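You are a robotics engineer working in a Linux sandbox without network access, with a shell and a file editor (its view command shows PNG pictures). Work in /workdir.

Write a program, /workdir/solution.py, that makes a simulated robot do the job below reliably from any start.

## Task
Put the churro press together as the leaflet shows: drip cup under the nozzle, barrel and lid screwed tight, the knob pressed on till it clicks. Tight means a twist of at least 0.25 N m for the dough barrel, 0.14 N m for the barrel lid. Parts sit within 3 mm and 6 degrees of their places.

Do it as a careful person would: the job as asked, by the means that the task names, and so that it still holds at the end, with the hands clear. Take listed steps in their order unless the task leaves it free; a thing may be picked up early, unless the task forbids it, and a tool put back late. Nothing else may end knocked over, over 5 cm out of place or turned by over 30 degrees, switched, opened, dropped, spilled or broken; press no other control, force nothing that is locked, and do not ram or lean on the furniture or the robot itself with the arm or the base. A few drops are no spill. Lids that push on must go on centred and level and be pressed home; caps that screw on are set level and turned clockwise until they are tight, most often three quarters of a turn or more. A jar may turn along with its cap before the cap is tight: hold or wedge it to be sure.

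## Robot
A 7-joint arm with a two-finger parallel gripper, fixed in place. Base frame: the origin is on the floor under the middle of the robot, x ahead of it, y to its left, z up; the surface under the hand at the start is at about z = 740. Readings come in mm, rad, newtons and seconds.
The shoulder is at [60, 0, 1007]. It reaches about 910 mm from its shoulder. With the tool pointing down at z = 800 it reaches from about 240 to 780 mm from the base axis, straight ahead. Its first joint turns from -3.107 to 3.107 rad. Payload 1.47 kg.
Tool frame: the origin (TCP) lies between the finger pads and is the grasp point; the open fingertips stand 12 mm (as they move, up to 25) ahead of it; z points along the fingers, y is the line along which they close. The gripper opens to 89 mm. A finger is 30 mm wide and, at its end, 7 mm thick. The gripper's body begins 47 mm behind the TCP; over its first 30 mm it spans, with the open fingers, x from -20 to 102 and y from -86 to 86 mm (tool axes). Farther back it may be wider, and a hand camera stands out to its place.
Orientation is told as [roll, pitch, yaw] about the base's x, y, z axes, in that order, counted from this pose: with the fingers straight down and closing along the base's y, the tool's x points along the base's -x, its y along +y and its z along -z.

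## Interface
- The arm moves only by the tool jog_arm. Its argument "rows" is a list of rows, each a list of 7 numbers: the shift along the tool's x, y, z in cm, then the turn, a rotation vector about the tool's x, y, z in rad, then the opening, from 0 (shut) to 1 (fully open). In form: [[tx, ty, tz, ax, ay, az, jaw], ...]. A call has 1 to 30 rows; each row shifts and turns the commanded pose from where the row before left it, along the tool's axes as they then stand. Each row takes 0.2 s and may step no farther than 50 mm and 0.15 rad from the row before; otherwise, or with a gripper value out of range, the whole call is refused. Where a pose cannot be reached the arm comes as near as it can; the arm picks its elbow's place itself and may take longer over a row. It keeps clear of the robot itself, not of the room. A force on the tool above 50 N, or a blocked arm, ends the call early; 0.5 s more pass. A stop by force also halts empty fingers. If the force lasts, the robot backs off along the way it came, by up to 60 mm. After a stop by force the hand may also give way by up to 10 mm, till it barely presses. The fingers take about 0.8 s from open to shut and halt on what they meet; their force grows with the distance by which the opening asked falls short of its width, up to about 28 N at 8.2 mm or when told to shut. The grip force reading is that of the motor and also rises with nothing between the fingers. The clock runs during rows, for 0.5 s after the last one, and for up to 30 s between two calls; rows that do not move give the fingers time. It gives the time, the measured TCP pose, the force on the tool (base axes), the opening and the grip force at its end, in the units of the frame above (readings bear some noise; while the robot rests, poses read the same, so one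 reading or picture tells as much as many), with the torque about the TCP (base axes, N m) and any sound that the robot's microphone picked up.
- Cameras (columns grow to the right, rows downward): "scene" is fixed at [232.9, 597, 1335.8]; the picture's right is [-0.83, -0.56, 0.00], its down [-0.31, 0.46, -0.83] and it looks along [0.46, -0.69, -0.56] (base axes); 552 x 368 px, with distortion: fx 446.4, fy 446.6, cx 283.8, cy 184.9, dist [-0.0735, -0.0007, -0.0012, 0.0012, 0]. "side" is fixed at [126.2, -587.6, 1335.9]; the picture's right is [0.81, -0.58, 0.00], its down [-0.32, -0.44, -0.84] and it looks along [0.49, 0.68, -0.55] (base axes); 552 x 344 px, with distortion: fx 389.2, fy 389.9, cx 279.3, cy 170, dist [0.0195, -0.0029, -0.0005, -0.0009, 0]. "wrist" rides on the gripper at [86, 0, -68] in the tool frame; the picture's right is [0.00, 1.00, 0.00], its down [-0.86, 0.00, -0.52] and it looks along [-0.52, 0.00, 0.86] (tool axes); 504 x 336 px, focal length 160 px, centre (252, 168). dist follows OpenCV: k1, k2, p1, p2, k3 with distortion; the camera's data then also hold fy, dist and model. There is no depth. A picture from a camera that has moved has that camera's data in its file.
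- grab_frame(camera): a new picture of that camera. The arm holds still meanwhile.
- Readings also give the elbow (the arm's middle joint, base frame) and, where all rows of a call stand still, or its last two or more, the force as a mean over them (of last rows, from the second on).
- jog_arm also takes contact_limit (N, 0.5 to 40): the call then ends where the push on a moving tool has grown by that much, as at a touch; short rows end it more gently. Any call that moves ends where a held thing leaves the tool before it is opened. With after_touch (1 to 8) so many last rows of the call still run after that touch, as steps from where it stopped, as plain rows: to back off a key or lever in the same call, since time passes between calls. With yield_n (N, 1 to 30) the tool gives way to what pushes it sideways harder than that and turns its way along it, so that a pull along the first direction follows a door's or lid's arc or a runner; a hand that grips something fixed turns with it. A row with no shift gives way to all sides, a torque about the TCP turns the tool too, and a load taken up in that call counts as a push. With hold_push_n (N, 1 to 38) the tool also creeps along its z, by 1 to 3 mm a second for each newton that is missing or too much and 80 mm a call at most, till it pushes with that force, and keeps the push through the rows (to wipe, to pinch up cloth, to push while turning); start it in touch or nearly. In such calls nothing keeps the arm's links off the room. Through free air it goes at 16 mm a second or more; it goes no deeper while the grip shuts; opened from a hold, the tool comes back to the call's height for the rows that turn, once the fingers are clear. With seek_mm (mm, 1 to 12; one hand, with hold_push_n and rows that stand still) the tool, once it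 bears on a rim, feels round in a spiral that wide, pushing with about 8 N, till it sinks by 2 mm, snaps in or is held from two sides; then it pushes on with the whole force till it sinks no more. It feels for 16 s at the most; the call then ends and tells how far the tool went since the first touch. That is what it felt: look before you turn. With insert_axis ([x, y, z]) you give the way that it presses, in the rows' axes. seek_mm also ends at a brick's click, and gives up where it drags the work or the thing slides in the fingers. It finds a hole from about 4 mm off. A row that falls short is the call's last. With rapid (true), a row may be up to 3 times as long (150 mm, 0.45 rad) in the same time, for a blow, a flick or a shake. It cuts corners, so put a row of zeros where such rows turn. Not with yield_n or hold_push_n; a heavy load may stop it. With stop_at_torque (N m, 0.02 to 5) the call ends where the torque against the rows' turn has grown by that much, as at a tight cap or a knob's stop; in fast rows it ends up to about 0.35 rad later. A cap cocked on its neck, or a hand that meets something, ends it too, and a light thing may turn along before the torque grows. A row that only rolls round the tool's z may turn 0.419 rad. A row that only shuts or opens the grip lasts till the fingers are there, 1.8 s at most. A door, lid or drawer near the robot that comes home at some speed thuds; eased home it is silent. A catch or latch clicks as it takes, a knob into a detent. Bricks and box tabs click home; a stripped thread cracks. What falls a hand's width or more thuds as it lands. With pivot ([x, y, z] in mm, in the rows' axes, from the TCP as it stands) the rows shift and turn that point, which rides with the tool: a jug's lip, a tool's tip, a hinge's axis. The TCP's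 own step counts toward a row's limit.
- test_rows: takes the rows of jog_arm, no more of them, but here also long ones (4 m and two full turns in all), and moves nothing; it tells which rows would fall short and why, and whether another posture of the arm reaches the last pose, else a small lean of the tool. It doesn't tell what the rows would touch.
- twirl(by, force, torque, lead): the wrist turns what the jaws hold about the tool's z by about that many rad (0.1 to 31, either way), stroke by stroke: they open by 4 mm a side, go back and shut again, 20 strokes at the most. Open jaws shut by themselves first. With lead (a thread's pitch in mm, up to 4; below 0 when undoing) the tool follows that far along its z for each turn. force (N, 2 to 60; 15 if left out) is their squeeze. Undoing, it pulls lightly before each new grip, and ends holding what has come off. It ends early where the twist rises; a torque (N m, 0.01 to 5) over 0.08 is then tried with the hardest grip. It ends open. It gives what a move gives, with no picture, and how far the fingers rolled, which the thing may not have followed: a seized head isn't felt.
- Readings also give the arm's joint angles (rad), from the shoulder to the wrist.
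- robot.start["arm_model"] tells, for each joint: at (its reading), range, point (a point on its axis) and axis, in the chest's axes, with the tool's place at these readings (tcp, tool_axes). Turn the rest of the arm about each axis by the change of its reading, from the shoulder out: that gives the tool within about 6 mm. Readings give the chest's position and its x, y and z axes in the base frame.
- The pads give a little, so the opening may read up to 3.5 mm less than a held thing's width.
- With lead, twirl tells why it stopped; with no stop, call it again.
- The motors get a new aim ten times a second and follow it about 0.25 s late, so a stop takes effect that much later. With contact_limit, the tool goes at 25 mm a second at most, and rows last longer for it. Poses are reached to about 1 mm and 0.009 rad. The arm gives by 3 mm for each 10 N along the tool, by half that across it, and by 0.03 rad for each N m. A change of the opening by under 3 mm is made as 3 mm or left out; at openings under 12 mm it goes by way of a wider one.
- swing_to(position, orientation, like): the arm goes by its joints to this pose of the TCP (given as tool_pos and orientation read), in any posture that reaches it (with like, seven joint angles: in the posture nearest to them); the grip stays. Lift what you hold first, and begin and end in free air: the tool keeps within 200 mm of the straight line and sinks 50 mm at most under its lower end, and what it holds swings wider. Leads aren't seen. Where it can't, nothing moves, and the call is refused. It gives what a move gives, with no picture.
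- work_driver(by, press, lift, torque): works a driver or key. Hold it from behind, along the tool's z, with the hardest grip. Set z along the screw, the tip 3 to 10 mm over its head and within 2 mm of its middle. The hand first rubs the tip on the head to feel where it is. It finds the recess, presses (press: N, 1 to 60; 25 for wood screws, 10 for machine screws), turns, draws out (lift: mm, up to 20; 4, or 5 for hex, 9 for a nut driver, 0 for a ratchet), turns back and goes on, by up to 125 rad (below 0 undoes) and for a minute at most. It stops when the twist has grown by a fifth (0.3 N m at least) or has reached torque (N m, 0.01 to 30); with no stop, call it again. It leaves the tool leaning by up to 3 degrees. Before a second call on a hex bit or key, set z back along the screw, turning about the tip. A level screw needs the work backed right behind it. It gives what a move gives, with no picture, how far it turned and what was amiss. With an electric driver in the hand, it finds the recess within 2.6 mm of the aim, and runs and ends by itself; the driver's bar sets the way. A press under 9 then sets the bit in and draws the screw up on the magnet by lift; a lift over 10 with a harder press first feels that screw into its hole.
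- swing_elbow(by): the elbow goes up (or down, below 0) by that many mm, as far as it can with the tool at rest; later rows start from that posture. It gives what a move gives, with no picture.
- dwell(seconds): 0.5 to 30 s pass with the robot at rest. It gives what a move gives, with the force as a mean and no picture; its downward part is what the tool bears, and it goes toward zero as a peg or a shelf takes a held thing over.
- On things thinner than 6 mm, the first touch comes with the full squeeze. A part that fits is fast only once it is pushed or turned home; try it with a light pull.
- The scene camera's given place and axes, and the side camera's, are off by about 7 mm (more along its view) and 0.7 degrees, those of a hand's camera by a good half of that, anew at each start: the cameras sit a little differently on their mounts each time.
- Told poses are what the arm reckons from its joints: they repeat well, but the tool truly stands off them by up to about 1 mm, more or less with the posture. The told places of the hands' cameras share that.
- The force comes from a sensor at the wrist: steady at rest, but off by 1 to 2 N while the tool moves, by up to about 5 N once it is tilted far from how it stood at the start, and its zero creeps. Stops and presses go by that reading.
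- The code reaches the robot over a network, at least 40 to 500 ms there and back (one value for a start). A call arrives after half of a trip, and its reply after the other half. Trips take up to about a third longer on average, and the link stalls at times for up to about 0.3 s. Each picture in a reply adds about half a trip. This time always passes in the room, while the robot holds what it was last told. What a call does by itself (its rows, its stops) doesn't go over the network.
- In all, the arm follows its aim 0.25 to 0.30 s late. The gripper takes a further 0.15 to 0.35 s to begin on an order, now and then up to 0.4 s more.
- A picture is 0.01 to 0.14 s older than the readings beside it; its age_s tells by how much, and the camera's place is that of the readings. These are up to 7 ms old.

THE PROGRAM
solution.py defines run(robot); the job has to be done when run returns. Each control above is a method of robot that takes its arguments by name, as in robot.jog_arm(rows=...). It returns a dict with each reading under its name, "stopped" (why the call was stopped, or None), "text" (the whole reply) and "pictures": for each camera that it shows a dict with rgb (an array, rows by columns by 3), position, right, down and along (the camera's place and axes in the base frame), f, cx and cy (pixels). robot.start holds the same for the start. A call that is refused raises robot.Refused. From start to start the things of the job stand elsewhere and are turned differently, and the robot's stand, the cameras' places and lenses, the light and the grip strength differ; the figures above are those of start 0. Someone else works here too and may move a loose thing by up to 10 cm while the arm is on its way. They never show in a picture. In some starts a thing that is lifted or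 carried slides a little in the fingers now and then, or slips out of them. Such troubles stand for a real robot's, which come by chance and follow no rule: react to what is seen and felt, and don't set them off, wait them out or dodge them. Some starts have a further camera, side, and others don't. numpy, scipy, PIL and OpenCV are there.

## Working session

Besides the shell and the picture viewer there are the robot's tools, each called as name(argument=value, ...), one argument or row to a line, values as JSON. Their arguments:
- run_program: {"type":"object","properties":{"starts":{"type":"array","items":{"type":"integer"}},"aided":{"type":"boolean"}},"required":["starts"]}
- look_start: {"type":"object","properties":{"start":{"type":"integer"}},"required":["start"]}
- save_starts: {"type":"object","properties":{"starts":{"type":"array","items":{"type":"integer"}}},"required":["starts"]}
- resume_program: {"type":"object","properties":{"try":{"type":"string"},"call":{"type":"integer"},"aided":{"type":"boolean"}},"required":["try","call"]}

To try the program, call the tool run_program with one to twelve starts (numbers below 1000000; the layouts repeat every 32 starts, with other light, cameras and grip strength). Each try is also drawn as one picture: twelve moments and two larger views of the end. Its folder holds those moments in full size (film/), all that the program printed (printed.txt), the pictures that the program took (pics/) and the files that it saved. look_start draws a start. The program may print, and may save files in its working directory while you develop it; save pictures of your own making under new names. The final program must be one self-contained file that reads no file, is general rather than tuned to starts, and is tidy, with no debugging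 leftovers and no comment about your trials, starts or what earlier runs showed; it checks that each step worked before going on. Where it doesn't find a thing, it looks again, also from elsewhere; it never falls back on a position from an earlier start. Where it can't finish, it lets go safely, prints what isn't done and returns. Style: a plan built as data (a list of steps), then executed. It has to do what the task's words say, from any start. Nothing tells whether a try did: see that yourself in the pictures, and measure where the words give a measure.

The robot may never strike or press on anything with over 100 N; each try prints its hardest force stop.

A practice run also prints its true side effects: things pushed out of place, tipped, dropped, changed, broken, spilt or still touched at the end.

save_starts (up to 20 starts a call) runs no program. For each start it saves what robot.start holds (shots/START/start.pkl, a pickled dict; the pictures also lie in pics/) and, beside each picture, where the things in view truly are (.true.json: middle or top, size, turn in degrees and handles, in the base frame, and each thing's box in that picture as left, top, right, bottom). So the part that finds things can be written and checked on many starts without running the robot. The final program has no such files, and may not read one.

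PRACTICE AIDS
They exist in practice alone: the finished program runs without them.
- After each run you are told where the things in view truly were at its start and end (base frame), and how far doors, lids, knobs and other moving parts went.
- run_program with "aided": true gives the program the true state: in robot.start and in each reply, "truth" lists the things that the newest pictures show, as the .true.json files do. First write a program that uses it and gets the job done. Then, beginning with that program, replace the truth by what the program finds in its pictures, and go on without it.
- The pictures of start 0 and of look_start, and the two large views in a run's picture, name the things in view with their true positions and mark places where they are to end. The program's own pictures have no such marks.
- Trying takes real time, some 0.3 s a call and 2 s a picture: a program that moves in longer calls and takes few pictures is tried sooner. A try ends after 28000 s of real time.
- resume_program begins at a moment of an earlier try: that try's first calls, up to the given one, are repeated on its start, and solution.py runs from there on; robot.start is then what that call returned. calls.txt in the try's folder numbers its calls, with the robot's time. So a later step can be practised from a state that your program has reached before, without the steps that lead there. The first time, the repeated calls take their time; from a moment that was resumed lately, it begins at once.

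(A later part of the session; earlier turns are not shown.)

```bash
        for spot, side in product(sorted(spots, key=lambda spot: length(spot - self.arm.tool.p))[:4], (0, -1.2, 1.2, -2, 2)):
            stance = Stance.putting(skin.mean(0), spot, azimuth(spot) + side, lean)
            stance = stance.moved((TABLE + 4 - stance.frame(skin)[:, 2].min()) * UP)
            options.append([stance, stance.moved(60 * UP)])
        low, high = self.roomiest(options, self.arm.opening + 16)
        self.rise(length(skin).max() - 20)
        self.travel(high.moved(max(0, self.arm.tool.p[2] - high.p[2]) * UP))
        self.arm.move(high, 20.0)
        self.measure_grip(self.look())
        bottom = self.held.pose(self.held.shape.skin())[:, 2].min()
        self.arm.move(self.arm.stance.moved((TABLE + 6 - bottom) * UP), 10.0)
        self.arm.feel(-10 * UP, 1.2, 3.0)
        thing = self.held
        self.let_go(16)
        self.rise(top_of([thing]) - self.arm.tool.p[2] + 60)

    def righting(self, part):
        """The level axes about which the fallen part can be turned toward upright, and by how much at one go."""
        pose = self.things[part.name].pose
        hinge = np.cross(pose.R[:, 2], UP)
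        if length(hinge) < 0.2 and pose.tilt > PI / 2:
            return [heading(azimuth(pose.p) + angle) for angle in np.arange(0, PI, 0.4)], PI / 2
        if part.shape.period and abs(hinge @ pose.R[:, 0]) > 0.7 * length(hinge):
            # The fingers don't open as wide as the handle is long, so from its side it goes by way of its end.
            return [pose.R[:, 2]], PI / 2
        return [hinge], pose.tilt if pose.tilt < 2 else pose.tilt - PI / 2

    def tipping_grasps(self, part, righting):
        """The ways to take a fallen part such that the hand stays off the table before and after turning it."""
        thing, hand = self.things[part.name], self.outline(part.width + 22)
        hinges, angle = righting(part)
        waist, skin = thing.pose(part.waist * UP), thing.pose(thing.shape.skin())
        for depth in (12, 8, 4, 1):
            options = []
            for hinge, turns, lean in product(hinges, range(-2, 3), np.arange(-1.2, 1.21, 0.08)):
                facing = np.arctan2(hinge[1], hinge[0]) + PI / 2 + PI * turns
                grasp = Stance.putting((0, 0, fingertip(part.width) - depth), waist, facing, lean)
                after = replace(grasp, lean=lean + angle * (-1) ** turns)
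                lowest = min(grasp.frame(hand)[:, 2].min() - self.floor(waist),
                             after.frame(hand)[:, 2].min() - after.frame(grasp.frame.local(skin))[:, 2].min())
                if (lowest > 1 and abs(after.lean) < 1.4 and grasp.reachable()
                        and thing.distance(grasp.frame(hand)).min() > 4 and self.clearance([grasp], part.width + 22)[0] > 2):
                    options.append([grasp, grasp.moved((skin[:, 2].max() - waist[2] + depth + 22) * UP)])
            if options:
                return options
        return []

    def turn_up(self, part, righting=None):
        """Turns a fallen part toward upright, by about a quarter turn at the most, and sets it down on the table."""
        thing, righting = self.things[part.name], righting or self.righting
        self.take(part, lambda: self.tipping_grasps(part, righting))
        hinges, angle = righting(part)
        sense = 1 if len(hinges) > 1 and self.arm.stance.lean < 0 else -1
        if len(hinges) == 1:
            sense = np.sign(hinges[0] @ self.arm.tool.R[:, 1])
        self.put_down(self.arm.stance.lean + sense * angle)
        self.view_from_above(thing)

    def view_from_above(self, thing):
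        """Measures a loose thing from two sides, however it lies."""
        middle, views = thing.pose(thing.shape.height / 2 * UP), []
        for side in (-1.0, 1.0):
            facing = azimuth(middle) + side
            options = [[Stance(np.r_[middle[:2], top_of([thing]) + lift] - 25 * heading(facing), facing).drawn_in()]
                       for lift in (75, 120, 180, 260)]
            self.travel(self.roomiest(options, WIDE)[0], WIDE)
            views.append(self.look())
        if not self.sight.confirm(views, thing, self.known(), ANYHOW):
            thing.pose = None
            self.sight.search(views, thing, self.known(), around(middle, 120), fallen=True)


# ------------------------------------------------------------------ the steps of the work

COLLAR_TOP = TABLE + STAND.height
THREAD_PITCH, THREAD_DEPTH = 3.0, 6.0
# The hand has to lean to get under the collar: the side of the camera, and the leans along the cup's way.
CUP_STYLES = ((1, (0.3, 0.3, 0.3, 0.3)), (-1, (0.0, 0.15, -0.05, -0.27)), (-1, (0.0, 0.15, -0.05, -0.22)))


class Job(Handling):
    """The skills that the plan calls on. Each can be begun again after a setback."""

    def survey(self):
        """Finds everything, and on the way the true place of the camera on the hand."""
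        self.arm.unwind(Stance(np.array([520.0, 0.0, 1020.0]), 0.0))
        views = self.overview()
        self.sight.find_mount(views)
        foot = self.sight.guesses(views, LEAFLET_FOOT, TABLE, ((650, -300), (950, 300)), 1)[0]
        self.leaflet = Thing("leaflet", LEAFLET, foot @ Frame(np.zeros(3), turn((0, LEAFLET_LEAN, 0))))
        self.find([self.stand, *sorted(self.loose(), key=lambda thing: -thing.shape.solids[0].skin().max())], views)
        if self.stand.pose is None:
            raise Setback("the stand is not found")
        self.sight.fit(views, {thing: RESTING for thing in self.known()}, mount=MOUNT_DOUBT)

    def measure_stand(self):
        """Measures the stand from three sides, which also places the camera more exactly."""
        if self.measured:
            return
        top, views = np.r_[self.stand.pose.p[:2], top_of(self.press())], []
        for facing in azimuth(top) + np.array([-1.5, 0, 1.5]):
            options = [[Stance(top + lift * UP + 25 * heading(facing), facing).drawn_in()] for lift in (52, 75, 100, 180)]
            self.travel(self.roomiest(options, self.arm.opening)[0])
            views.append(self.look())
            self.track_press(views[-1:], close=True)
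        self.track_press(views, close=True)
        if len(self.press()) == 1:
            self.sight.fit(views, {self.stand: ON_LEVEL}, self.known(), mount=MOUNT_DOUBT)
        self.measured = True

    # ---- lining up and checking

    def seat(self, part, height=None):
        """The place on the press's axis, as the part's guide shows it, at a height over the table."""
        return np.r_[self.things[part.guide].pose.p[:2], TABLE + (part.home if height is None else height)]

    def look_at_work(self):
        """Takes a picture and checks on the press in it, and on the thing in the fingers."""
        view = self.look()
        if not self.measure_grip(view):
            raise Setback(f"the {self.held.name} is not in the fingers as it should be")
        self.track_press([view])

    def present(self, part):
        """Fetches a part and lines it up just over its entry."""
        if self.held is None:
            tips = self.seat(part, part.entry + part.hold + 12)
            self.pick(part, [lean for lean in LEANS if Stance.putting(
                (0, 0, fingertip(part.width)), tips + 15 * lean * UP, azimuth(tips), lean).reachable()])
        facings = azimuth(self.stand.pose.p) + np.arange(-2, 2.1, 0.5)
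        if part.shape.period:
            facings = self.stand.pose.yaw + PI / 2 + PI * np.arange(-2, 2)
        hover = self.roomiest([[self.carrying(self.seat(part, part.entry + 7), facing)] for facing in facings],
                              self.arm.opening, self.press())[0]
        aside = 18 * UP - 22 * heading(hover.facing) + 30 * heading(hover.facing + PI / 2) * bool(part.shape.period)
        self.travel(hover.moved(aside).drawn_in())
        self.look_at_work()
        self.arm.move(self.carrying(self.seat(part, part.entry + 7), hover.facing), 10.0)
        self.line_up(part, part.entry + 3)

    def line_up(self, part, height):
        """Puts the held part upright on the press's axis, at a height."""
        self.measure_grip(self.look())
        facing = self.arm.stance.facing
        if part.shape.period:
            facing += wrap(self.stand.pose.yaw + PI / 2 - self.held.pose.yaw, PI)
        self.arm.settle(self.carrying(self.seat(part, height), facing), self.grip.p, 0.6)

    def lower(self, part, height):
        """Lowers the held part till it rests on something; True if that is at about the given height."""
        for level, pace in ((part.entry - 6, 1.2), (height + 5, 4.0), (height - 3, 1.2)):
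            level = max(level, height - 3)
            if self.underside() > level + 0.5 and self.arm.feel((level - self.underside()) * UP, pace):
                break
        if self.underside() > height + 2:
            self.measure_grip(self.look())
        return self.underside() < height + 2

    def insert(self, part, height):
        """Lowers the held part to a height, feeling for the way in where it catches."""
        for spiral in (3, 5, 7):
            if self.lower(part, height):
                return
            self.arm.press(8, seek_mm=spiral)
            if self.lower(part, height):
                return
            self.rise(4)
            self.line_up(part, self.underside())
        raise Setback(f"the {part.name} does not go in")

    def release(self, part, by):
        """Leaves the held part on the press."""
        self.placed = self.held
        self.let_go(by)
        self.placed.shape = part.fitted or part.shape

    def rise_clear(self):
        """Goes up till the fingertips are over the press."""
        self.rise(max(5, top_of(self.press()) + 8 - self.arm.tool((0, 0, fingertip(self.arm.opening)))[2]))

    def overlook(self, part, side):
        """A view of a part's place in the press: from above, or for the cup from in front or behind."""
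        top = np.r_[self.stand.pose.p[:2], top_of(self.press()) + 42]
        spots, facings = ((-35, 0), (-35, 30)), azimuth(top) + side + np.arange(-1, 1.1, 0.5)
        if part.shape is CUP:
            spots, facings = ((78 - 20 * abs(side), -45 + 25 * abs(side)), (40, 0)), self.stand.pose.yaw + PI * np.arange(-2, 3)
        options = [[Stance(top + lift * UP + ahead * heading(facing), facing).drawn_in()]
                   for facing, (ahead, lift) in product(facings, spots)]
        self.travel(self.roomiest(options, WIDE, facing=side)[0], WIDE)
        view = self.look()
        self.track_press([view], close=part.shape is not CUP and not side)
        return view

    def inspect(self, part):
        """Looks for a part on the press, from further sides unless it is seen in its place; True if it is there."""
        thing, views = self.things[part.name], []
        yaw = thing.pose.yaw if thing.pose and not part.shape.period else self.stand.pose.yaw + PI / 2
        freedom, shifts = np.diag([2, 2, 3, 3, 3, 3]), [up * UP for up in np.arange(0, part.entry - part.home + 6, 6)]
        if part.shape is CUP:
            freedom, shifts = ON_LEVEL, [way * self.stand.pose.R[:, 0] for way in range(0, 70, 8)]
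        thing.shape, self.placed = part.fitted or part.shape, thing
        for side in (0, 1.2, -1.2):
            thing.pose = Frame.upright(self.seat(part), yaw)
            views.append(self.overlook(part, side))
            thing.pose = Frame.upright(self.seat(part), yaw)
            seen = self.sight.confirm(views, thing, self.known(), freedom, shifts if side else shifts[:1])
            if seen and self.sits(part, part.home):
                thing.pose = Frame.upright(np.r_[thing.pose.p[:2], TABLE + part.home], thing.pose.yaw)
                return True
        if not seen:
            thing.shape, thing.pose, self.placed = part.shape, None, None
        return False

    def sits(self, part, height):
        """Whether the part was last seen straight on the press's axis, at a height."""
        pose = self.things[part.name].pose
        miss = pose.p - self.seat(part, height)
        askew = abs(wrap(pose.yaw - self.stand.pose.yaw - PI / 2, PI)) if part.shape.period else 0
        return length(miss[:2]) < 2.4 and abs(miss[2]) < 2.8 and max(pose.tilt, askew) < 0.08

    def check(self, part):
        if not self.inspect(part):
            raise Setback(f"the {part.name} is not in its place")
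        self.mounted, self.placed = self.mounted + [self.placed], None

    def take_off(self, part):
        """Treats a part that sits amiss on the press as a loose one, to be picked up again."""
        self.things[part.name].shape, self.placed = part.shape, None

    def recover(self, part):
        """After a setback: gets the hand clear and finds out where the stand and the part are now."""
        thing = self.things[part.name] if part else None
        dropped = self.held and not self.still_held(part)
        if dropped:
            self.held = None
        if not self.held:
            self.arm.grip(self.arm.opening + 14)
        self.rise(30)
        if self.stand.pose is None:
            return
        near = dropped and length((thing.pose.p - self.stand.pose.p)[:2]) < 130
        if dropped:
            thing.pose = None
        self.measure_stand()
        if near or self.placed:
            self.inspect(part)
        if part and self.held and self.held.pose.tilt > 0.5:
            self.put_down(self.arm.stance.lean)

    # ---- the cup

    def cup_way(self, part, side, leans):
        """Stances to set the cup down on the plate, then to push it in; side 1 has the camera toward the collar."""
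        stand = self.stand.pose
        facing = azimuth(stand.p) + wrap(stand.yaw + PI * (side > 0) - azimuth(stand.p))
        tips = stand((60, 0, part.home + part.hold + 15 * leans[0]))
        way = [Stance.putting((0, 0, fingertip(part.width)), tips, facing, leans[0])]
        for away, lean in zip((95, 58, 25.5), leans[1:]):
            way.append(Stance.putting((15 * side, 0, fingertip(20)), stand((away, 0, part.home + 12)), facing, lean))
        return way

    def cup_style(self, part):
        """The one of CUP_STYLES that leaves the hand most room; None if none will do."""
        cup, rated = self.things[part.name], []
        for style in CUP_STYLES:
            way = self.cup_way(part, *style)
            if all(stance.reachable() for stance in way):
                tight = min(*self.clearance(way[:1], part.width + 12, [cup]), *self.clearance(way[1:], 20, [cup]))
                room = self.clearance(way, part.width + 12, [self.stand, cup]).min()
                if tight > 2.5 and room > 7:
                    rated.append((tight + min(room, 20), style))
        return max(rated, default=(0, None))[1]

    def workable(self, part):
        """Whether the arm gets at the top of the press and at the cup's way in."""
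        top = self.stand.pose.p + 295 * UP
        return Stance(top, azimuth(top)).reachable() and self.cup_style(part) is not None

    def shortest_slide(self, part):
        """The least shift of the stand, clear of other things, after which it is workable."""
        stand, origin = self.stand, self.stand.pose
        obstacles = [thing for thing in self.obstacles() if thing is not stand]
        skin = origin(STAND.skin())
        gap = min(8, *(thing.distance(skin).min() for thing in obstacles)) - 1
        try:
            for way, angle in product(np.arange(15, 200, 5), (0, 0.4, -0.4, 0.8, -0.8, 1.3, -1.3)):
                shift = -way * heading(azimuth(origin.p) + angle)
                swept = skin + np.linspace(0, 1, 6)[:, None, None] * shift
                stand.pose = Frame(origin.p + shift * (1 - 6 / way), origin.R)
                if min(thing.distance(swept).min() for thing in obstacles) >= gap and self.workable(part):
                    return shift
            raise Setback("there is no place for the stand within reach")
        finally:
            stand.pose = origin

    def make_room(self, part):
        """Slides the stand by its collar, as little as will do, if the arm can't do the work where it stands."""
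        if self.workable(part):
            return
        if self.held:
            self.put_down(self.arm.stance.lean)
        shift, origin = self.shortest_slide(part), self.stand.pose
        grasps = [Stance(origin(88 * UP), origin.yaw + PI / 2 + PI * turns) for turns in range(-2, 2)]
        grasp, hover = self.roomiest([[grasp, grasp.moved(35 * UP)] for grasp in grasps], WIDE, [self.stand])
        self.travel(hover, WIDE)
        self.track_press([self.look()])
        self.measured = False
        if self.arm.feel(grasp.p - self.arm.tool.p, 4.0, 5.0):
            raise Setback("the fingers met something over the collar")
        self.arm.grip(0)
        if abs(self.arm.opening - 2 * STAND.solids[1].radius) > 3:
            raise Setback("the fingers did not close on the collar")
        self.arm.move(self.arm.stance.moved(shift + 1.5 * UP), 3.0)
        self.arm.grip(WIDE)
        self.shift_press(Frame(origin.p + shift, origin.R))
        self.rise(45)
        self.measure_stand()
        if not self.workable(part):
            raise Setback("the stand is still out of reach")

    def slide_in(self, part):
        """Sets the cup down on the stand's plate and pushes it between the rails."""
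        self.make_room(part)
        cup, way = self.things[part.name], self.cup_way(part, *self.cup_style(part))
        if self.placed and abs(self.stand.pose.local(cup.pose.p)[1]) < 6:
            self.arm.grip(20)
            self.travel(way[1])
        else:
            self.take_off(part)
            if not self.held:
                self.pick(part, [way[0].lean])
            for height in (STAND.height + 10, part.home + 22):
                self.travel(self.carrying(self.stand.pose((74, 0, height)), way[0].facing))
                self.look_at_work()
            self.arm.move(self.carrying(self.stand.pose((60, 0, part.home + 5)), way[0].facing), 8.0)
            self.arm.feel(-5.5 * UP, 1.2)
            self.release(part, 12)
            self.arm.move(way[1], 8.0)
            self.arm.grip(20)
        try:
            self.arm.move(way[2], 5.0)
            self.arm.move(way[2].toward(way[3], 0.7), 4.0)
            self.arm.settle(way[3].moved(7 * self.stand.pose.R[:, 0]), (0, 0, fingertip(20)))
            self.arm.feel(-11 * self.stand.pose.R[:, 0], 1.0, 3.0)
        finally:
            self.arm.move(way[2], 10.0)
        self.check(part)

    # ---- the parts on the press's axis

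    def drop_in(self, part):
        """Lets a flat part go in the mouth of the collar, with the fingertips just over the rim."""
        if not self.placed:
            self.present(part)
            tips = self.arm.tool((0, 0, fingertip(self.arm.opening)))[2] - 15 * abs(self.arm.stance.lean)
            self.arm.feel((COLLAR_TOP + 0.7 - tips) * UP, 1.2)
            self.release(part, part.width + 9 - self.arm.opening)
            self.rise(20)
        elif not self.sits(part, part.home):
            self.coax(part)
        self.check(part)

    def coax(self, part):
        """Nudges a flat part that hangs on the collar's rim into the mouth, then taps it down."""
        axis, off = self.seat(part, 0), (self.placed.pose.p - self.seat(part)) * (1, 1, 0)
        facing = azimuth(axis) + wrap(np.arctan2(off[1], off[0]) + PI / 2 - azimuth(axis), PI)
        over = Stance.putting((0, 0, fingertip(18)), axis + (STAND.height + 30) * UP, facing)
        self.arm.grip(18)
        if length(off) > 3:
            outward = off / length(off)
            self.travel(over.moved((length(off) + 50) * outward))
            self.arm.feel(-29 * UP, 2.0)
            self.arm.feel(-(length(off) + 9) * outward, 1.5)
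            self.rise(29)
        for quarter in (0, -np.sign(facing - azimuth(axis)) * PI / 2):
            self.travel(replace(over, facing=facing + quarter))
            self.arm.feel((part.home + part.shape.height - STAND.height - 30) * UP, 2.0, 3.0)
            self.arm.move(replace(over, facing=facing + quarter), 10.0)

    def lower_in(self, part):
        """Lowers a part all the way to its place and lets go."""
        if not (self.placed and self.sits(part, part.home)):
            self.take_off(part)
            self.present(part)
            self.insert(part, part.home)
            self.release(part, 18)
            self.rise_clear()
        self.check(part)

    def screw_on(self, part):
        """Sets a part level on its thread and turns it till it is tight."""
        if not (self.placed and any(self.sits(part, part.home + up) for up in np.linspace(0, THREAD_DEPTH, 3))):
            self.take_off(part)
            self.present(part)
            self.insert(part, part.home + THREAD_DEPTH)
            self.release(part, 12)
            tips = self.seat(part, self.placed.pose.p[2] - TABLE + max(part.hold, 8))
            level = Stance.putting((0, 0, fingertip(part.width)), tips, self.arm.stance.facing)
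        else:
            tips = self.seat(part, self.placed.pose.p[2] - TABLE + max(part.hold, 8))
            level = Stance.putting((0, 0, fingertip(part.width)), tips, azimuth(tips))
            self.travel(level.moved(55 * UP).drawn_in(), part.width + 14)
        self.arm.move(level, 5.0)
        self.arm.settle(level)
        tight = self.arm.tighten(part.torque, THREAD_PITCH)
        self.rise_clear()
        if not tight:
            raise Setback(f"the {part.name} did not come tight")
        self.check(part)

    def snap_on(self, part):
        """Sets the knob on the rod and presses it with the shut fingers till it clicks."""
        if not (self.placed and self.sits(part, part.home + 1)):
            self.take_off(part)
            self.present(part)
            self.insert(part, part.home + 2)
            self.release(part, 16)
            self.rise_clear()
        self.arm.grip(0)
        top = self.seat(part, part.home + 2 + part.shape.height)
        stance = Stance.putting((0, 0, fingertip(0)), top + 6 * UP, azimuth(top))
        self.travel(stance)
        self.arm.settle(stance)
        if not self.arm.feel(-13 * UP, 1.2):
            raise Setback(f"the {part.name} is not on the rod")
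        self.clicked = self.clicked or self.arm.press_till_click(48)
        self.arm.move(stance.moved(6 * UP), 6.0)
        if not self.clicked:
            raise Setback(f"the {part.name} did not click")
        self.check(part)

    def withdraw(self):
        """Puts down what the hand still holds and takes it well away from the press."""
        if self.held:
            self.put_down(self.arm.stance.lean)
        self.travel(Stance(np.array([480.0, 0.0, 1060.0]), 0.0), WIDE)


# ------------------------------------------------------------------ the plan

@dataclass(frozen=True)
class Step:
    what: str
    skill: object
    part: Part = None


TRIES = 6
PLAN = [
    Step("find the parts", Job.survey),
    Step("measure the stand", Job.measure_stand),
    Step("slide the drip cup under the collar", Job.slide_in,
         Part("drip cup", CUP, width=56, hold=2.5, waist=11, home=14, entry=14, fitted=replace(CUP, shiny=True))),
    Step("put the star nozzle into the collar", Job.drop_in,
         Part("star nozzle", NOZZLE, width=49, hold=8, waist=15, home=60, entry=94)),
    Step("lay the sealing ring on the nozzle", Job.drop_in,
         Part("sealing ring", RING, width=49, hold=-0.7, waist=3, home=78, entry=94, squeeze=37.5, fitted=SUNK_RING)),
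    Step("screw the dough barrel tight", Job.screw_on,
         Part("dough barrel", BARREL, width=49, hold=78, waist=55, home=84, entry=94, torque=0.35)),
    Step("put the plunger into the barrel", Job.lower_in,
         Part("plunger", PLUNGER, width=10, hold=118, waist=62, home=84, entry=194, guide="dough barrel", fitted=ROD)),
    Step("screw the barrel lid tight", Job.screw_on,
         Part("barrel lid", LID, width=58, hold=2.5, waist=9.5, home=183.5, entry=250, guide="dough barrel", torque=0.2)),
    Step("put the cross handle on the rod", Job.lower_in,
         Part("cross handle", HANDLE, width=22, hold=2.5, waist=9, home=224, entry=250, guide="barrel lid")),
    Step("press the top knob on till it clicks", Job.snap_on,
         Part("top knob", KNOB, width=26, hold=3, waist=15, home=242, entry=250, guide="cross handle")),
]


def carry_out(job, step, troubles):
    """Does a step, sorting things out and beginning it again after a setback; True once it has worked."""
    for attempt in range(TRIES):
        try:
            if attempt:
                job.recover(step.part)
            step.skill(job, *[step.part] * bool(step.part))
            return True
        except troubles as trouble:
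            print(f"While trying to {step.what}: {trouble}")
    return False


def run(robot):
    job, troubles = Job(robot, [step.part for step in PLAN if step.part]), (Setback, robot.Refused)
    for number, step in enumerate(PLAN):
        if not carry_out(job, step, troubles):
            print("Not done: " + "; ".join(left.what for left in PLAN[number:]))
            break
    try:
        job.withdraw()
    except troubles as trouble:
        print(f"While taking the hand away: {trouble}")
E
cat > /tmp/e.py <<'E'
exec(open('dev/sub.py').read())
sub('a','''    def slack(self):''','''    def path(self, other, spacing):
        """Stances on the straight way to another, with no part of the hand going much farther than spacing between them."""
        way = length(other.p - self.p) + 100 * np.hypot(other.facing - self.facing, other.lean - self.lean)
        count = int(way / spacing) + 1
        return [self.toward(other, (k + 1) / count) for k in range(count)]

    def slack(self):''')
sub('a','''    def twirl(self, angle, torque, lead):
        self.read(self.robot.twirl(by=angle, force=25, torque=torque, lead=lead))
        self.jaw = min(self.opening, WIDE)''','''    def tighten(self, torque, lead):
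        """Turns what is between the fingers clockwise, stroke by stroke; True if the twist rose to the torque."""
        for _ in range(3):
            self.read(self.robot.twirl(by=16, force=25, torque=torque, lead=lead))
            self.jaw = min(self.opening, WIDE)
            if self.stopped:
                break
        return "torque" in (self.stopped or "")

    def unwind(self, goal):
        """Swings to a stance with the elbow up and the other joints near the middle of their ranges."""
        angles = Rotation.from_matrix(goal.frame.R @ np.diag([-1.0, 1.0, -1.0])).as_euler("xyz")
        self.read(self.robot.swing_to(position=goal.p.tolist(), orientation=angles.tolist(), like=[0, 0, 0, 1.6, 0, 1.6, 0]))''')
s=open('dev/harness.py').read()
s=s.replace("('pick','present','insert','check_seated','find','let_go','rise_clear','recover','locate')","('pick','present','insert','inspect','find','let_go','recover','turn_up','put_down','view_from_above','coax','measure_stand')")
s=s.replace("    if not hasattr(thing.shape.solids[0],\"top\"): thing=replace(thing,shape=RING)","    if not hasattr(thing.shape.solids[0],\"top\"): thing=replace(thing,shape=RING)")
open('dev/harness.py','w').write(s)
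s=open('dev/lib.py').read().replace("lying(t.shape)","RESTING"); open('dev/lib.py','w').write(s)
E
python /tmp/e.py; dev/build.sh; sed -n 1,200p dev/mock.py
```

```text
1670 solution.py
# kinematic stand-in: checks the planning on all layouts, with true poses in place of vision
exec(open('/workdir/dev/lib.py').read())
def layout(s):
    T={}
    for f in glob.glob(f'/workdir/shots/{s}/pics/*.true.json'):
        for t in json.load(open(f))['things']: T[t['name']]=t
    return T
def complete(s):
    T=layout(s)
    for n,t in layout(s+32).items(): T.setdefault(n,t)
    for tray,part,off in (('grey spares tray','cross handle',(-15,0,0)),('grey parts tray','dough barrel',(-60,-40,0))):
        t=T[part]; T.setdefault(tray,{'name':tray,'yaw':t['yaw'],'centre':Frame.upright(t['centre'],np.radians(t['yaw']+90))(off)})
    T.setdefault('churro press leaflet',{'name':'l','yaw':-90,'centre':[900,(T['grey spares tray']['centre'][1]+T['grey parts tray']['centre'][1])/2+30,873]})
    return T
class Mock:
    Refused=RuntimeError
    def __init__(s,k):
        s.start=pickle.load(open(f'/workdir/shots/{k}/start.pkl','rb')); s.T=toolof(s.start); s.rig=s.T.inverse()@camera_frame(s.start['pictures']['wrist']); s.o=88.7; s.n=0; s.width=0; s.t=0; s.f=0; s.slack=99
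    def rep(s,**k):
        s.n+=1; f=np.arctan2(s.T.R[0,1],-s.T.R[1,1]); s.f+=wrap(f-s.f); az=azimuth(s.T.p)
        return {'tool_pos':s.T.p.tolist(),'orientation':Rotation.from_matrix(s.T.R@np.diag([-1.,1,-1])).as_euler('xyz').tolist(),'opening':s.o,'joint angles':[az,0,0,0,0,0,az-s.f],'wrist_force':[0,0,0],'text':'heard: snap','heard':'snap','stopped':None,**k}
    def swing_to(s,position,**k): s.T=Stance(np.array(position),0).frame; return s.rep()
    def jog_arm(s,rows,**k):
        for r in rows:
            assert length(np.array(r[:3]))<=5 and length(np.array(r[3:6]))<=.15 and 0<=r[6]<=1,r
            s.T=s.T@Frame(np.array(r[:3])*10,turn(np.array(r[3:6]))); s.o=max(r[6]*88.7,s.width); s.t+=.2; s.f+=wrap(np.arctan2(s.T.R[0,1],-s.T.R[1,1])-s.f)
        s.t+=.8; return s.rep()
    def twirl(s,**k): s.o=74; return s.rep(stopped='torque')
    def grab_frame(s,camera):
        c=s.T@s.rig; return {'pictures':{'wrist':{'rgb':np.zeros((336,504,3),'u1'),'position':c.p,'right':c.R[:,0],'down':c.R[:,1],'along':c.R[:,2],'f':160,'cx':252,'cy':168}}}
def mock_run(k,move=None,verbose=False,upto=99):
    T=complete(k); TT=true_things(T.values()); TT['stand']=TT.pop('press stand'); r=Mock(k); notes=[]
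    if move: move(TT)
    job=Job(r,[s.part for s in PLAN if s.part]); S=job.sight
    def search(views,thing,others,area): thing.pose=TT[thing.name].pose; return True
    def guesses(views,shape,*a):
        if shape is TRAY: return [Frame.upright((*t['centre'][:2],740),np.radians(t['yaw']+90)) for n,t in T.items() if 'tray' in n]
        t=T['churro press leaflet']; y=np.radians(t['yaw']+90); return [Frame.upright(np.r_[t['centre'][:2],740]-98*heading(y),y)]
    S.search=search; S.guesses=guesses; S.confirm=lambda *a,**k:True; S.fit=lambda *a,**k:None; S.find_mount=lambda v:None; S.merit=lambda *a:1
    ro=job.roomiest; cur=['']
    def roomiest(options,opening,ignore=()):
        st=ro(options,opening,ignore); c=job.clearance(st,opening,ignore).min()
        if len(st)==2:
            r.width=66 if job.stand in ignore else [p.width for p in job.parts if p.name==ignore[0].name][0]
            if job.stand not in ignore and ignore[0].shape is RING: r.width=0
        if c<(12 if cur[0] not in('cup','lid') else 4): notes.append(f"{cur[0]}:{'pick' if len(st)==2 else 'at'} c{c:.0f} l{st[0].lean:.2f}")
        return st
    job.roomiest=roomiest; lg=job.let_go
    def let_go(*a,**k): lg(*a,**k); r.width=0
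    job.let_go=let_go
    for step in PLAN[:upto]:
        cur[0]=step.part.name.split()[-1] if step.part else step.what.split()[0]
        try:
            if step.skill is Job.slide_in: notes.append(f"slid{length(job.stand.pose.p-TT['stand'].pose.p):.0f} {(job.cup_style(step.part) or [0,[0]])[1][-1]}")
            step.skill(job,*[step.part]*bool(step.part))
        except Setback as e: notes.append(f'FAIL {step.what}: {e}'); break
    return job,r,list(dict.fromkeys(notes))
if __name__=='__main__':
    for k in eval(sys.argv[1]):
        t0=time.time()
        try: job,r,notes=mock_run(k); print(k,f'n{r.n} t{r.t:.0f} cpu{time.time()-t0:.0f}',*notes,sep=' | ')
        except KeyError as e: print(k,'missing',e)
```

```bash
cd /workdir && wc -l dev/src/*.py && cat dev/src/1_geometry.py dev/src/2_shapes.py
```

```text
  249 dev/src/1_geometry.py
  113 dev/src/2_shapes.py
  238 dev/src/3_vision.py
  170 dev/src/4_arm.py
  831 dev/src/5_job.py
 1601 total
"""Puts the churro press together, finding its parts with the hand camera.

The job is the list PLAN near the end of this file, and run() works through it.
Lengths are in mm, angles in rad and forces in N; places are in the robot's base frame.
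"""
from dataclasses import dataclass, replace
from itertools import product

import cv2
import numpy as np
from scipy.ndimage import gaussian_filter, map_coordinates
from scipy.spatial.transform import Rotation

PI = np.pi
UP = np.array([0.0, 0.0, 1.0])
TABLE = 740.0


# ------------------------------------------------------------------ geometry

def turn(vector):
    return Rotation.from_rotvec(vector).as_matrix()


def heading(angle):
    return np.array([np.cos(angle), np.sin(angle), 0.0])


def wrap(angle, period=2 * PI):
    return (angle + period / 2) % period - period / 2


def length(vectors):
    return np.linalg.norm(vectors, axis=-1)


@dataclass(frozen=True)
class Frame:
    """A place p with axes R (as columns)."""
    p: np.ndarray
    R: np.ndarray

    @staticmethod
    def upright(p, yaw=0.0):
        return Frame(np.array(p, float), turn(yaw * UP))

    def __call__(self, points):
        return np.asarray(points, float) @ self.R.T + self.p

    def __matmul__(self, other):
        return Frame(self(other.p), self.R @ other.R)

    def local(self, points):
        return (points - self.p) @ self.R

    def inverse(self):
        return Frame(-self.p @ self.R, self.R.T)

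    def nudged(self, step):
        """Shifted by step[:3] and turned about its own origin by step[3:] hundredths of a rad."""
        return Frame(self.p + step[:3], turn(step[3:] / 100) @ self.R)

    @property
    def yaw(self):
        return np.arctan2(self.R[1, 0], self.R[0, 0])

    @property
    def tilt(self):
        return np.arccos(np.clip(self.R[2, 2], -1, 1))


def slab(start, way, low, high):
    """The stretch of start + t * way that lies between low and high."""
    way = np.where(np.abs(way) < 1e-9, 1e-9, way)
    a, b = (low - start) / way, (high - start) / way
    return np.minimum(a, b), np.maximum(a, b)


def segment(a, b, spacing):
    count = int(np.clip(length(b - a) / spacing, 3, 36))
    share = (np.arange(count)[:, None] + 0.5) / count
    return a + share * (b - a), np.tile((b - a) / length(b - a), (count, 1))


def circle(middle, radius, spacing):
    angles = np.linspace(0, 2 * PI, int(np.clip(2 * PI * radius / spacing, 12, 72)), endpoint=False)
    out = np.stack([np.cos(angles), np.sin(angles), 0 * angles], 1)
    return middle + radius * out, np.cross(UP, out)


@dataclass(frozen=True)
class Tube:
    """An upright cylinder, perhaps bored; lines names those of its edges that show in a picture."""
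    radius: float
    bottom: float
    top: float
    bore: float = 0.0
    lines: tuple = ("top", "bore", "foot", "sides")
    x: float = 0.0
    y: float = 0.0

    def edges(self, eye, spacing):
        rims = {"top": (self.radius, self.top), "bore": (self.bore, self.top), "foot": (self.radius, self.bottom)}
        found = [circle(np.array([self.x, self.y, z]), radius, spacing)
                 for name, (radius, z) in rims.items() if name in self.lines and radius > 0]
        away = np.hypot(eye[0] - self.x, eye[1] - self.y)
        if "sides" in self.lines and away > 1.2 * self.radius:
            for sign in (-1, 1):
                angle = np.arctan2(eye[1] - self.y, eye[0] - self.x) + sign * np.arccos(self.radius / away)
                side = self.radius * heading(angle) + (self.x, self.y, 0)
                found.append(segment(side + self.bottom * UP, side + self.top * UP, 1.5 * spacing))
        return found

    def hides(self, points, eye, grow):
        way = eye - points
        first, last = slab(points[:, 2], way[:, 2], self.bottom - grow, self.top + grow)
        first, last = np.maximum(first, 0), np.minimum(last, 1)
        start, way = points[:, :2] - (self.x, self.y), way[:, :2]
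        nearest = np.clip(-(start * way).sum(1) / ((way * way).sum(1) + 1e-9), first, last)
        radii = [length(start + t[:, None] * way) for t in (nearest, first, last)]
        return (first < last) & (radii[0] < self.radius + grow) & (np.maximum(*radii[1:]) > self.bore - grow)

    def distance(self, points):
        radial = length(points[..., :2] - (self.x, self.y)) - self.radius
        axial = np.maximum(self.bottom - points[..., 2], points[..., 2] - self.top)
        return np.hypot(np.maximum(radial, 0), np.maximum(axial, 0)) + np.minimum(np.maximum(radial, axial), 0)

    def skin(self):
        heights = np.linspace(self.bottom, self.top, 2 + int((self.top - self.bottom) / 20))
        return np.vstack([circle(np.array([self.x, self.y, z]), self.radius, 14)[0] for z in heights])

    def face(self):
        """Points on the top face."""
        shares = (0.5,) if self.radius - self.bore < 9 else (0.35, 0.7)
        return np.vstack([circle(np.array([self.x, self.y, self.top]), self.bore + s * (self.radius - self.bore), 5)[0]
                          for s in shares])

    def flank(self):
        return circle(np.array([self.x, self.y, (self.bottom + self.top) / 2]), self.radius, 4)[0]


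@dataclass(frozen=True)
class Ball(Tube):
    """A flattened ball that fills a cylinder; the lowest part of its outline does not show."""

    def unit(self, points, grow=0.0):
        half = (self.top - self.bottom) / 2
        return (points - (self.top - half) * UP) / (np.array([self.radius, self.radius, half]) + grow)

    def edges(self, eye, spacing):
        eye, half = self.unit(eye), (self.top - self.bottom) / 2
        axes = Rotation.align_vectors([eye], [UP])[0].as_matrix().T * (self.radius, self.radius, half)
        points, tangents = circle(UP / length(eye), np.sqrt(1 - length(eye) ** -2), spacing / self.radius)
        shows = points @ axes[:, 2] > -0.27 * half
        return [(points[shows] @ axes + (self.top - half) * UP, tangents[shows] @ axes)]

    def hides(self, points, eye, grow):
        start, way = self.unit(points, grow), self.unit(eye, grow) - self.unit(points, grow)
        nearest = np.clip(-(start * way).sum(1) / (way * way).sum(1), 0, 1)
        return length(start + nearest[:, None] * way) < 1


@dataclass(frozen=True)
class Block:
    """A box, given by its spans along x, y and z."""
    x: tuple
    y: tuple
    z: tuple
    lines: tuple = ("top", "foot")

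    @property
    def spans(self):
        return np.sort([self.x, self.y, self.z], 1).T.astype(float)

    @property
    def top(self):
        return max(self.z)

    def outline(self, z, spacing):
        corners = [np.array([self.x[i], self.y[j], z], float) for i, j in ((0, 0), (1, 0), (1, 1), (0, 1))]
        return [segment(corners[k - 1], corners[k], spacing) for k in range(4)]

    def edges(self, eye, spacing):
        return [line for name, z in zip(("foot", "top"), self.z) if name in self.lines
                for line in self.outline(z, spacing)]

    def hides(self, points, eye, grow):
        low, high = self.spans
        first, last = slab(points, eye - points, low - grow, high + grow)
        return np.maximum(first.max(1), 0) < np.minimum(last.min(1), 1)

    def distance(self, points):
        low, high = self.spans
        out = np.maximum(low - points, points - high)
        return length(np.maximum(out, 0)) + np.minimum(out.max(-1), 0)

    def skin(self):
        low, high = self.spans
        grid = np.array(list(product(*(np.linspace(a, b, 2 + int((b - a) / 13)) for a, b in zip(low, high)))))
        return grid[((grid == low) | (grid == high)).any(1)]

    def face(self):
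        low, high = self.spans
        return np.array([[*(low + (u, v, 0) * (high - low))[:2], self.top]
                         for u, v in product(np.linspace(0.1, 0.9, 8), np.linspace(0.15, 0.85, 6))])

    def flank(self):
        return np.vstack([points for points, _ in self.outline(np.mean(self.z), 20)])


@dataclass(frozen=True)
class Rim(Block):
    """The low wall round a tray."""
    WALL = 8

    def hides(self, points, eye, grow):
        return np.zeros(len(points), bool)

    def distance(self, points):
        low, high = self.spans
        inside = np.minimum(points - low, high - points)[..., :2].min(-1)
        return np.maximum(super().distance(points), inside - self.WALL)


@dataclass(frozen=True)
class Mapped:
    """A solid as it looks when it is turned or squashed by a matrix, then shifted."""
    solid: object
    matrix: np.ndarray
    shift: np.ndarray = 0.0

    def forth(self, points):
        return points @ self.matrix.T + self.shift

    def back(self, points):
        return (points - self.shift) @ np.linalg.inv(self.matrix).T

    def edges(self, eye, spacing):
        return [(self.forth(points), tangents @ self.matrix.T)
                for points, tangents in self.solid.edges(self.back(eye), spacing)]

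    def hides(self, points, eye, grow):
        return self.solid.hides(self.back(points), self.back(eye), grow)

    def face(self):
        return self.forth(self.solid.face())

    def flank(self):
        return self.forth(self.solid.flank())


# ------------------------------------------------------------------ the things

# Middle and spread of each colour in (red - green) / sum, (green - blue) / sum and log brightness.
COLOURS = {"red": ((0.29, 0.015, 4.7), (0.14, 0.04, 0.9)), "white": ((0.0, 0.0, 5.35), (0.04, 0.04, 0.55)),
           "brass": ((0.10, 0.22, 4.6), (0.06, 0.06, 0.7)), "orange": ((0.21, 0.135, 4.7), (0.07, 0.04, 0.65)),
           "wood": ((0.04, 0.09, 5.4), (0.045, 0.05, 0.3)), "black": ((0.0, 0.0, 3.6), (0.05, 0.05, 0.7)),
           "steel": ((0.0, 0.0, 5.1), (0.05, 0.05, 0.7)), "slate": ((-0.02, -0.02, 4.7), (0.04, 0.04, 0.6)),
           "paper": ((0.0, 0.0, 5.2), (0.04, 0.04, 0.4))}


@dataclass(frozen=True)
class Shape:
    """Solids about the middle of a thing's underside. It is searched for by the top face of the first."""
    colour: str
    solids: tuple
    period: float = 0.0      # the turn after which it looks the same again; 0 for round things
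    rest: float = 4.0        # height of its underside over the table, as it is laid out
    shiny: bool = False      # glare may take its colour away
    falls: tuple = ()        # the turns from upright, as rotation vectors, with which it may come to rest after a fall

    @property
    def height(self):
        return max(solid.top for solid in self.solids)

    def distance(self, points):
        return np.min([solid.distance(points) for solid in self.solids], 0)

    def skin(self):
        return np.vstack([solid.skin() for solid in self.solids])


ON_SIDE, ON_HEAD = (0, PI / 2, 0), (0, PI, 0)
# The stand's origin lies under its collar; its x axis points to the front, where the cup goes in.
STAND = Shape("red", period=2 * PI, rest=0.0, solids=(
    Block((-49.5, 85.3), (-80, 80), (0, 10.5), lines=("top",)),
    Tube(33, 64, 94, bore=27.5, lines=("top", "bore", "sides")),
    Tube(33, 64, 91.8, bore=25.3, lines=("bore",)),
    Tube(33, 64, 72, bore=15, lines=()),
    Tube(8, 12, 84, y=60, lines=("top",)),
    Tube(8, 12, 84, y=-60, lines=("top",)),
    Block((-7, 7), (32, 60), (66, 82), lines=()),
    Block((-7, 7), (-60, -32), (66, 82), lines=()),
    Block((-33, 28), (30, 34), (12, 20), lines=()),
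    Block((-33, 28), (-34, -30), (12, 20), lines=())))
CUP = Shape("white", (Tube(28, 0, 18, bore=24.8, lines=("top", "bore")), Tube(26, 0, 2, lines=())),
            falls=(ON_HEAD,))
NOZZLE = Shape("brass", (Tube(24.5, 11.5, 18, bore=8, lines=("top", "foot")), Tube(12, 0, 11.5, lines=())),
               falls=((0, 0.75, 0), ON_HEAD))
RING = Shape("orange", (Tube(24.5, 0, 6, bore=16.7),), rest=12.0)
SUNK_RING = Shape("orange", (replace(RING.solids[0], lines=("bore",)),))
BARREL = Shape("steel", (Tube(24.5, 0, 110, bore=21.5),), falls=(ON_SIDE,))
ROD = Shape("steel", (Tube(3.2, 139, 166, lines=("top", "sides")), Tube(4.8, 16, 139, lines=("sides",))))
PLUNGER = Shape("white", (Tube(20.5, 0, 16), *ROD.solids), falls=((0, 1.69, 0),))
LID = Shape("red", (Tube(29, 0, 19, bore=7),), falls=(ON_HEAD,))
HANDLE = Shape("wood", period=PI, falls=((PI / 2, 0, 0),), solids=(
    Block((-60, 60), (-11, 11), (0, 18)), Tube(6, 0, 17.9, bore=3.9, lines=("bore",))))
KNOB = Shape("black", (Ball(13.3, 6.6, 24.3), Tube(10.8, 0, 8.4, lines=("foot", "sides"))), falls=((0, 1.43, 0),))
TRAY_FLOOR = 4.0
TRAY = Shape("slate", (Rim((-130, 130), (-100, 100), (0, 13), lines=("top",)),), period=PI, rest=0.0)
LEAFLET_FOOT = Shape("paper", (Block((0, 20), (-210, 210), (0, 1), lines=("top",)),), period=PI, rest=0.0)
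LEAFLET = Shape("paper", (Block((0, 40), (-215, 215), (0, 320)),))
LEAFLET_LEAN = 0.58


def fingertip(opening):
    """How far the fingertips stand ahead of the TCP."""
    return np.sqrt(55 ** 2 - (opening / 2 - 9) ** 2) - 29.9


def fingers(opening):
    """The fingers with their links, in the tool frame."""
    half, tip = opening / 2, fingertip(opening)
    return [Block((-width, width), (side * half, side * (half + thick)), (tip - far, tip - near), lines=())
            for side in (-1, 1)
            for width, thick, near, far in ((15, 7.5, 0, 18), (15, 14, 18, 42), (12, 26, 42, 62), (12, 42, 62, 95))]


HAND_BODY = (Block((-21, 21), (-50, 50), (-77, -46)), Block((-34, 34), (-52, 52), (-170, -77)),
             Block((-56, -30), (-22, 22), (-130, -80)), Block((20, 85), (-10, 10), (-115, -77)),
             Block((68, 102), (-18, 18), (-88, -50)))


@dataclass(frozen=True)
class Pads:
    """The outline of the finger pads as the hand camera sees it."""
    opening: float
    LINES = np.array([((11, 0, -2.4), (-11, 0, -2.4)), ((-14, 0, -6), (-14, 0, -34)), ((15, 3, -2.2), (15, 5.5, -2.2)),
                      ((15, 7.7, -4), (15, 7.7, -16)), ((15, 8.8, -22), (15, 8.8, -40))])

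    def edges(self, eye, spacing):
        lines = self.LINES + (0, self.opening / 2, fingertip(self.opening))
        return [segment(*(line * (1, side, 1)), spacing) for line in lines for side in (-1, 1)]

    def hides(self, points, eye, grow):
        return np.zeros(len(points), bool)


@dataclass(eq=False)
class Thing:
    name: str
    shape: Shape
    pose: Frame = None

    def distance(self, points):
        return self.shape.distance(self.pose.local(points))

    def covers(self, point):
        """Whether the thing lies over or under a point; the stand's plate is left out, as things may lie on it."""
        x, y, _ = self.pose.local(point)
        solids = self.shape.solids[self.shape is STAND:]
        return any(solid.distance(np.array([x, y, solid.top - 0.5])) < 3 for solid in solids)
```

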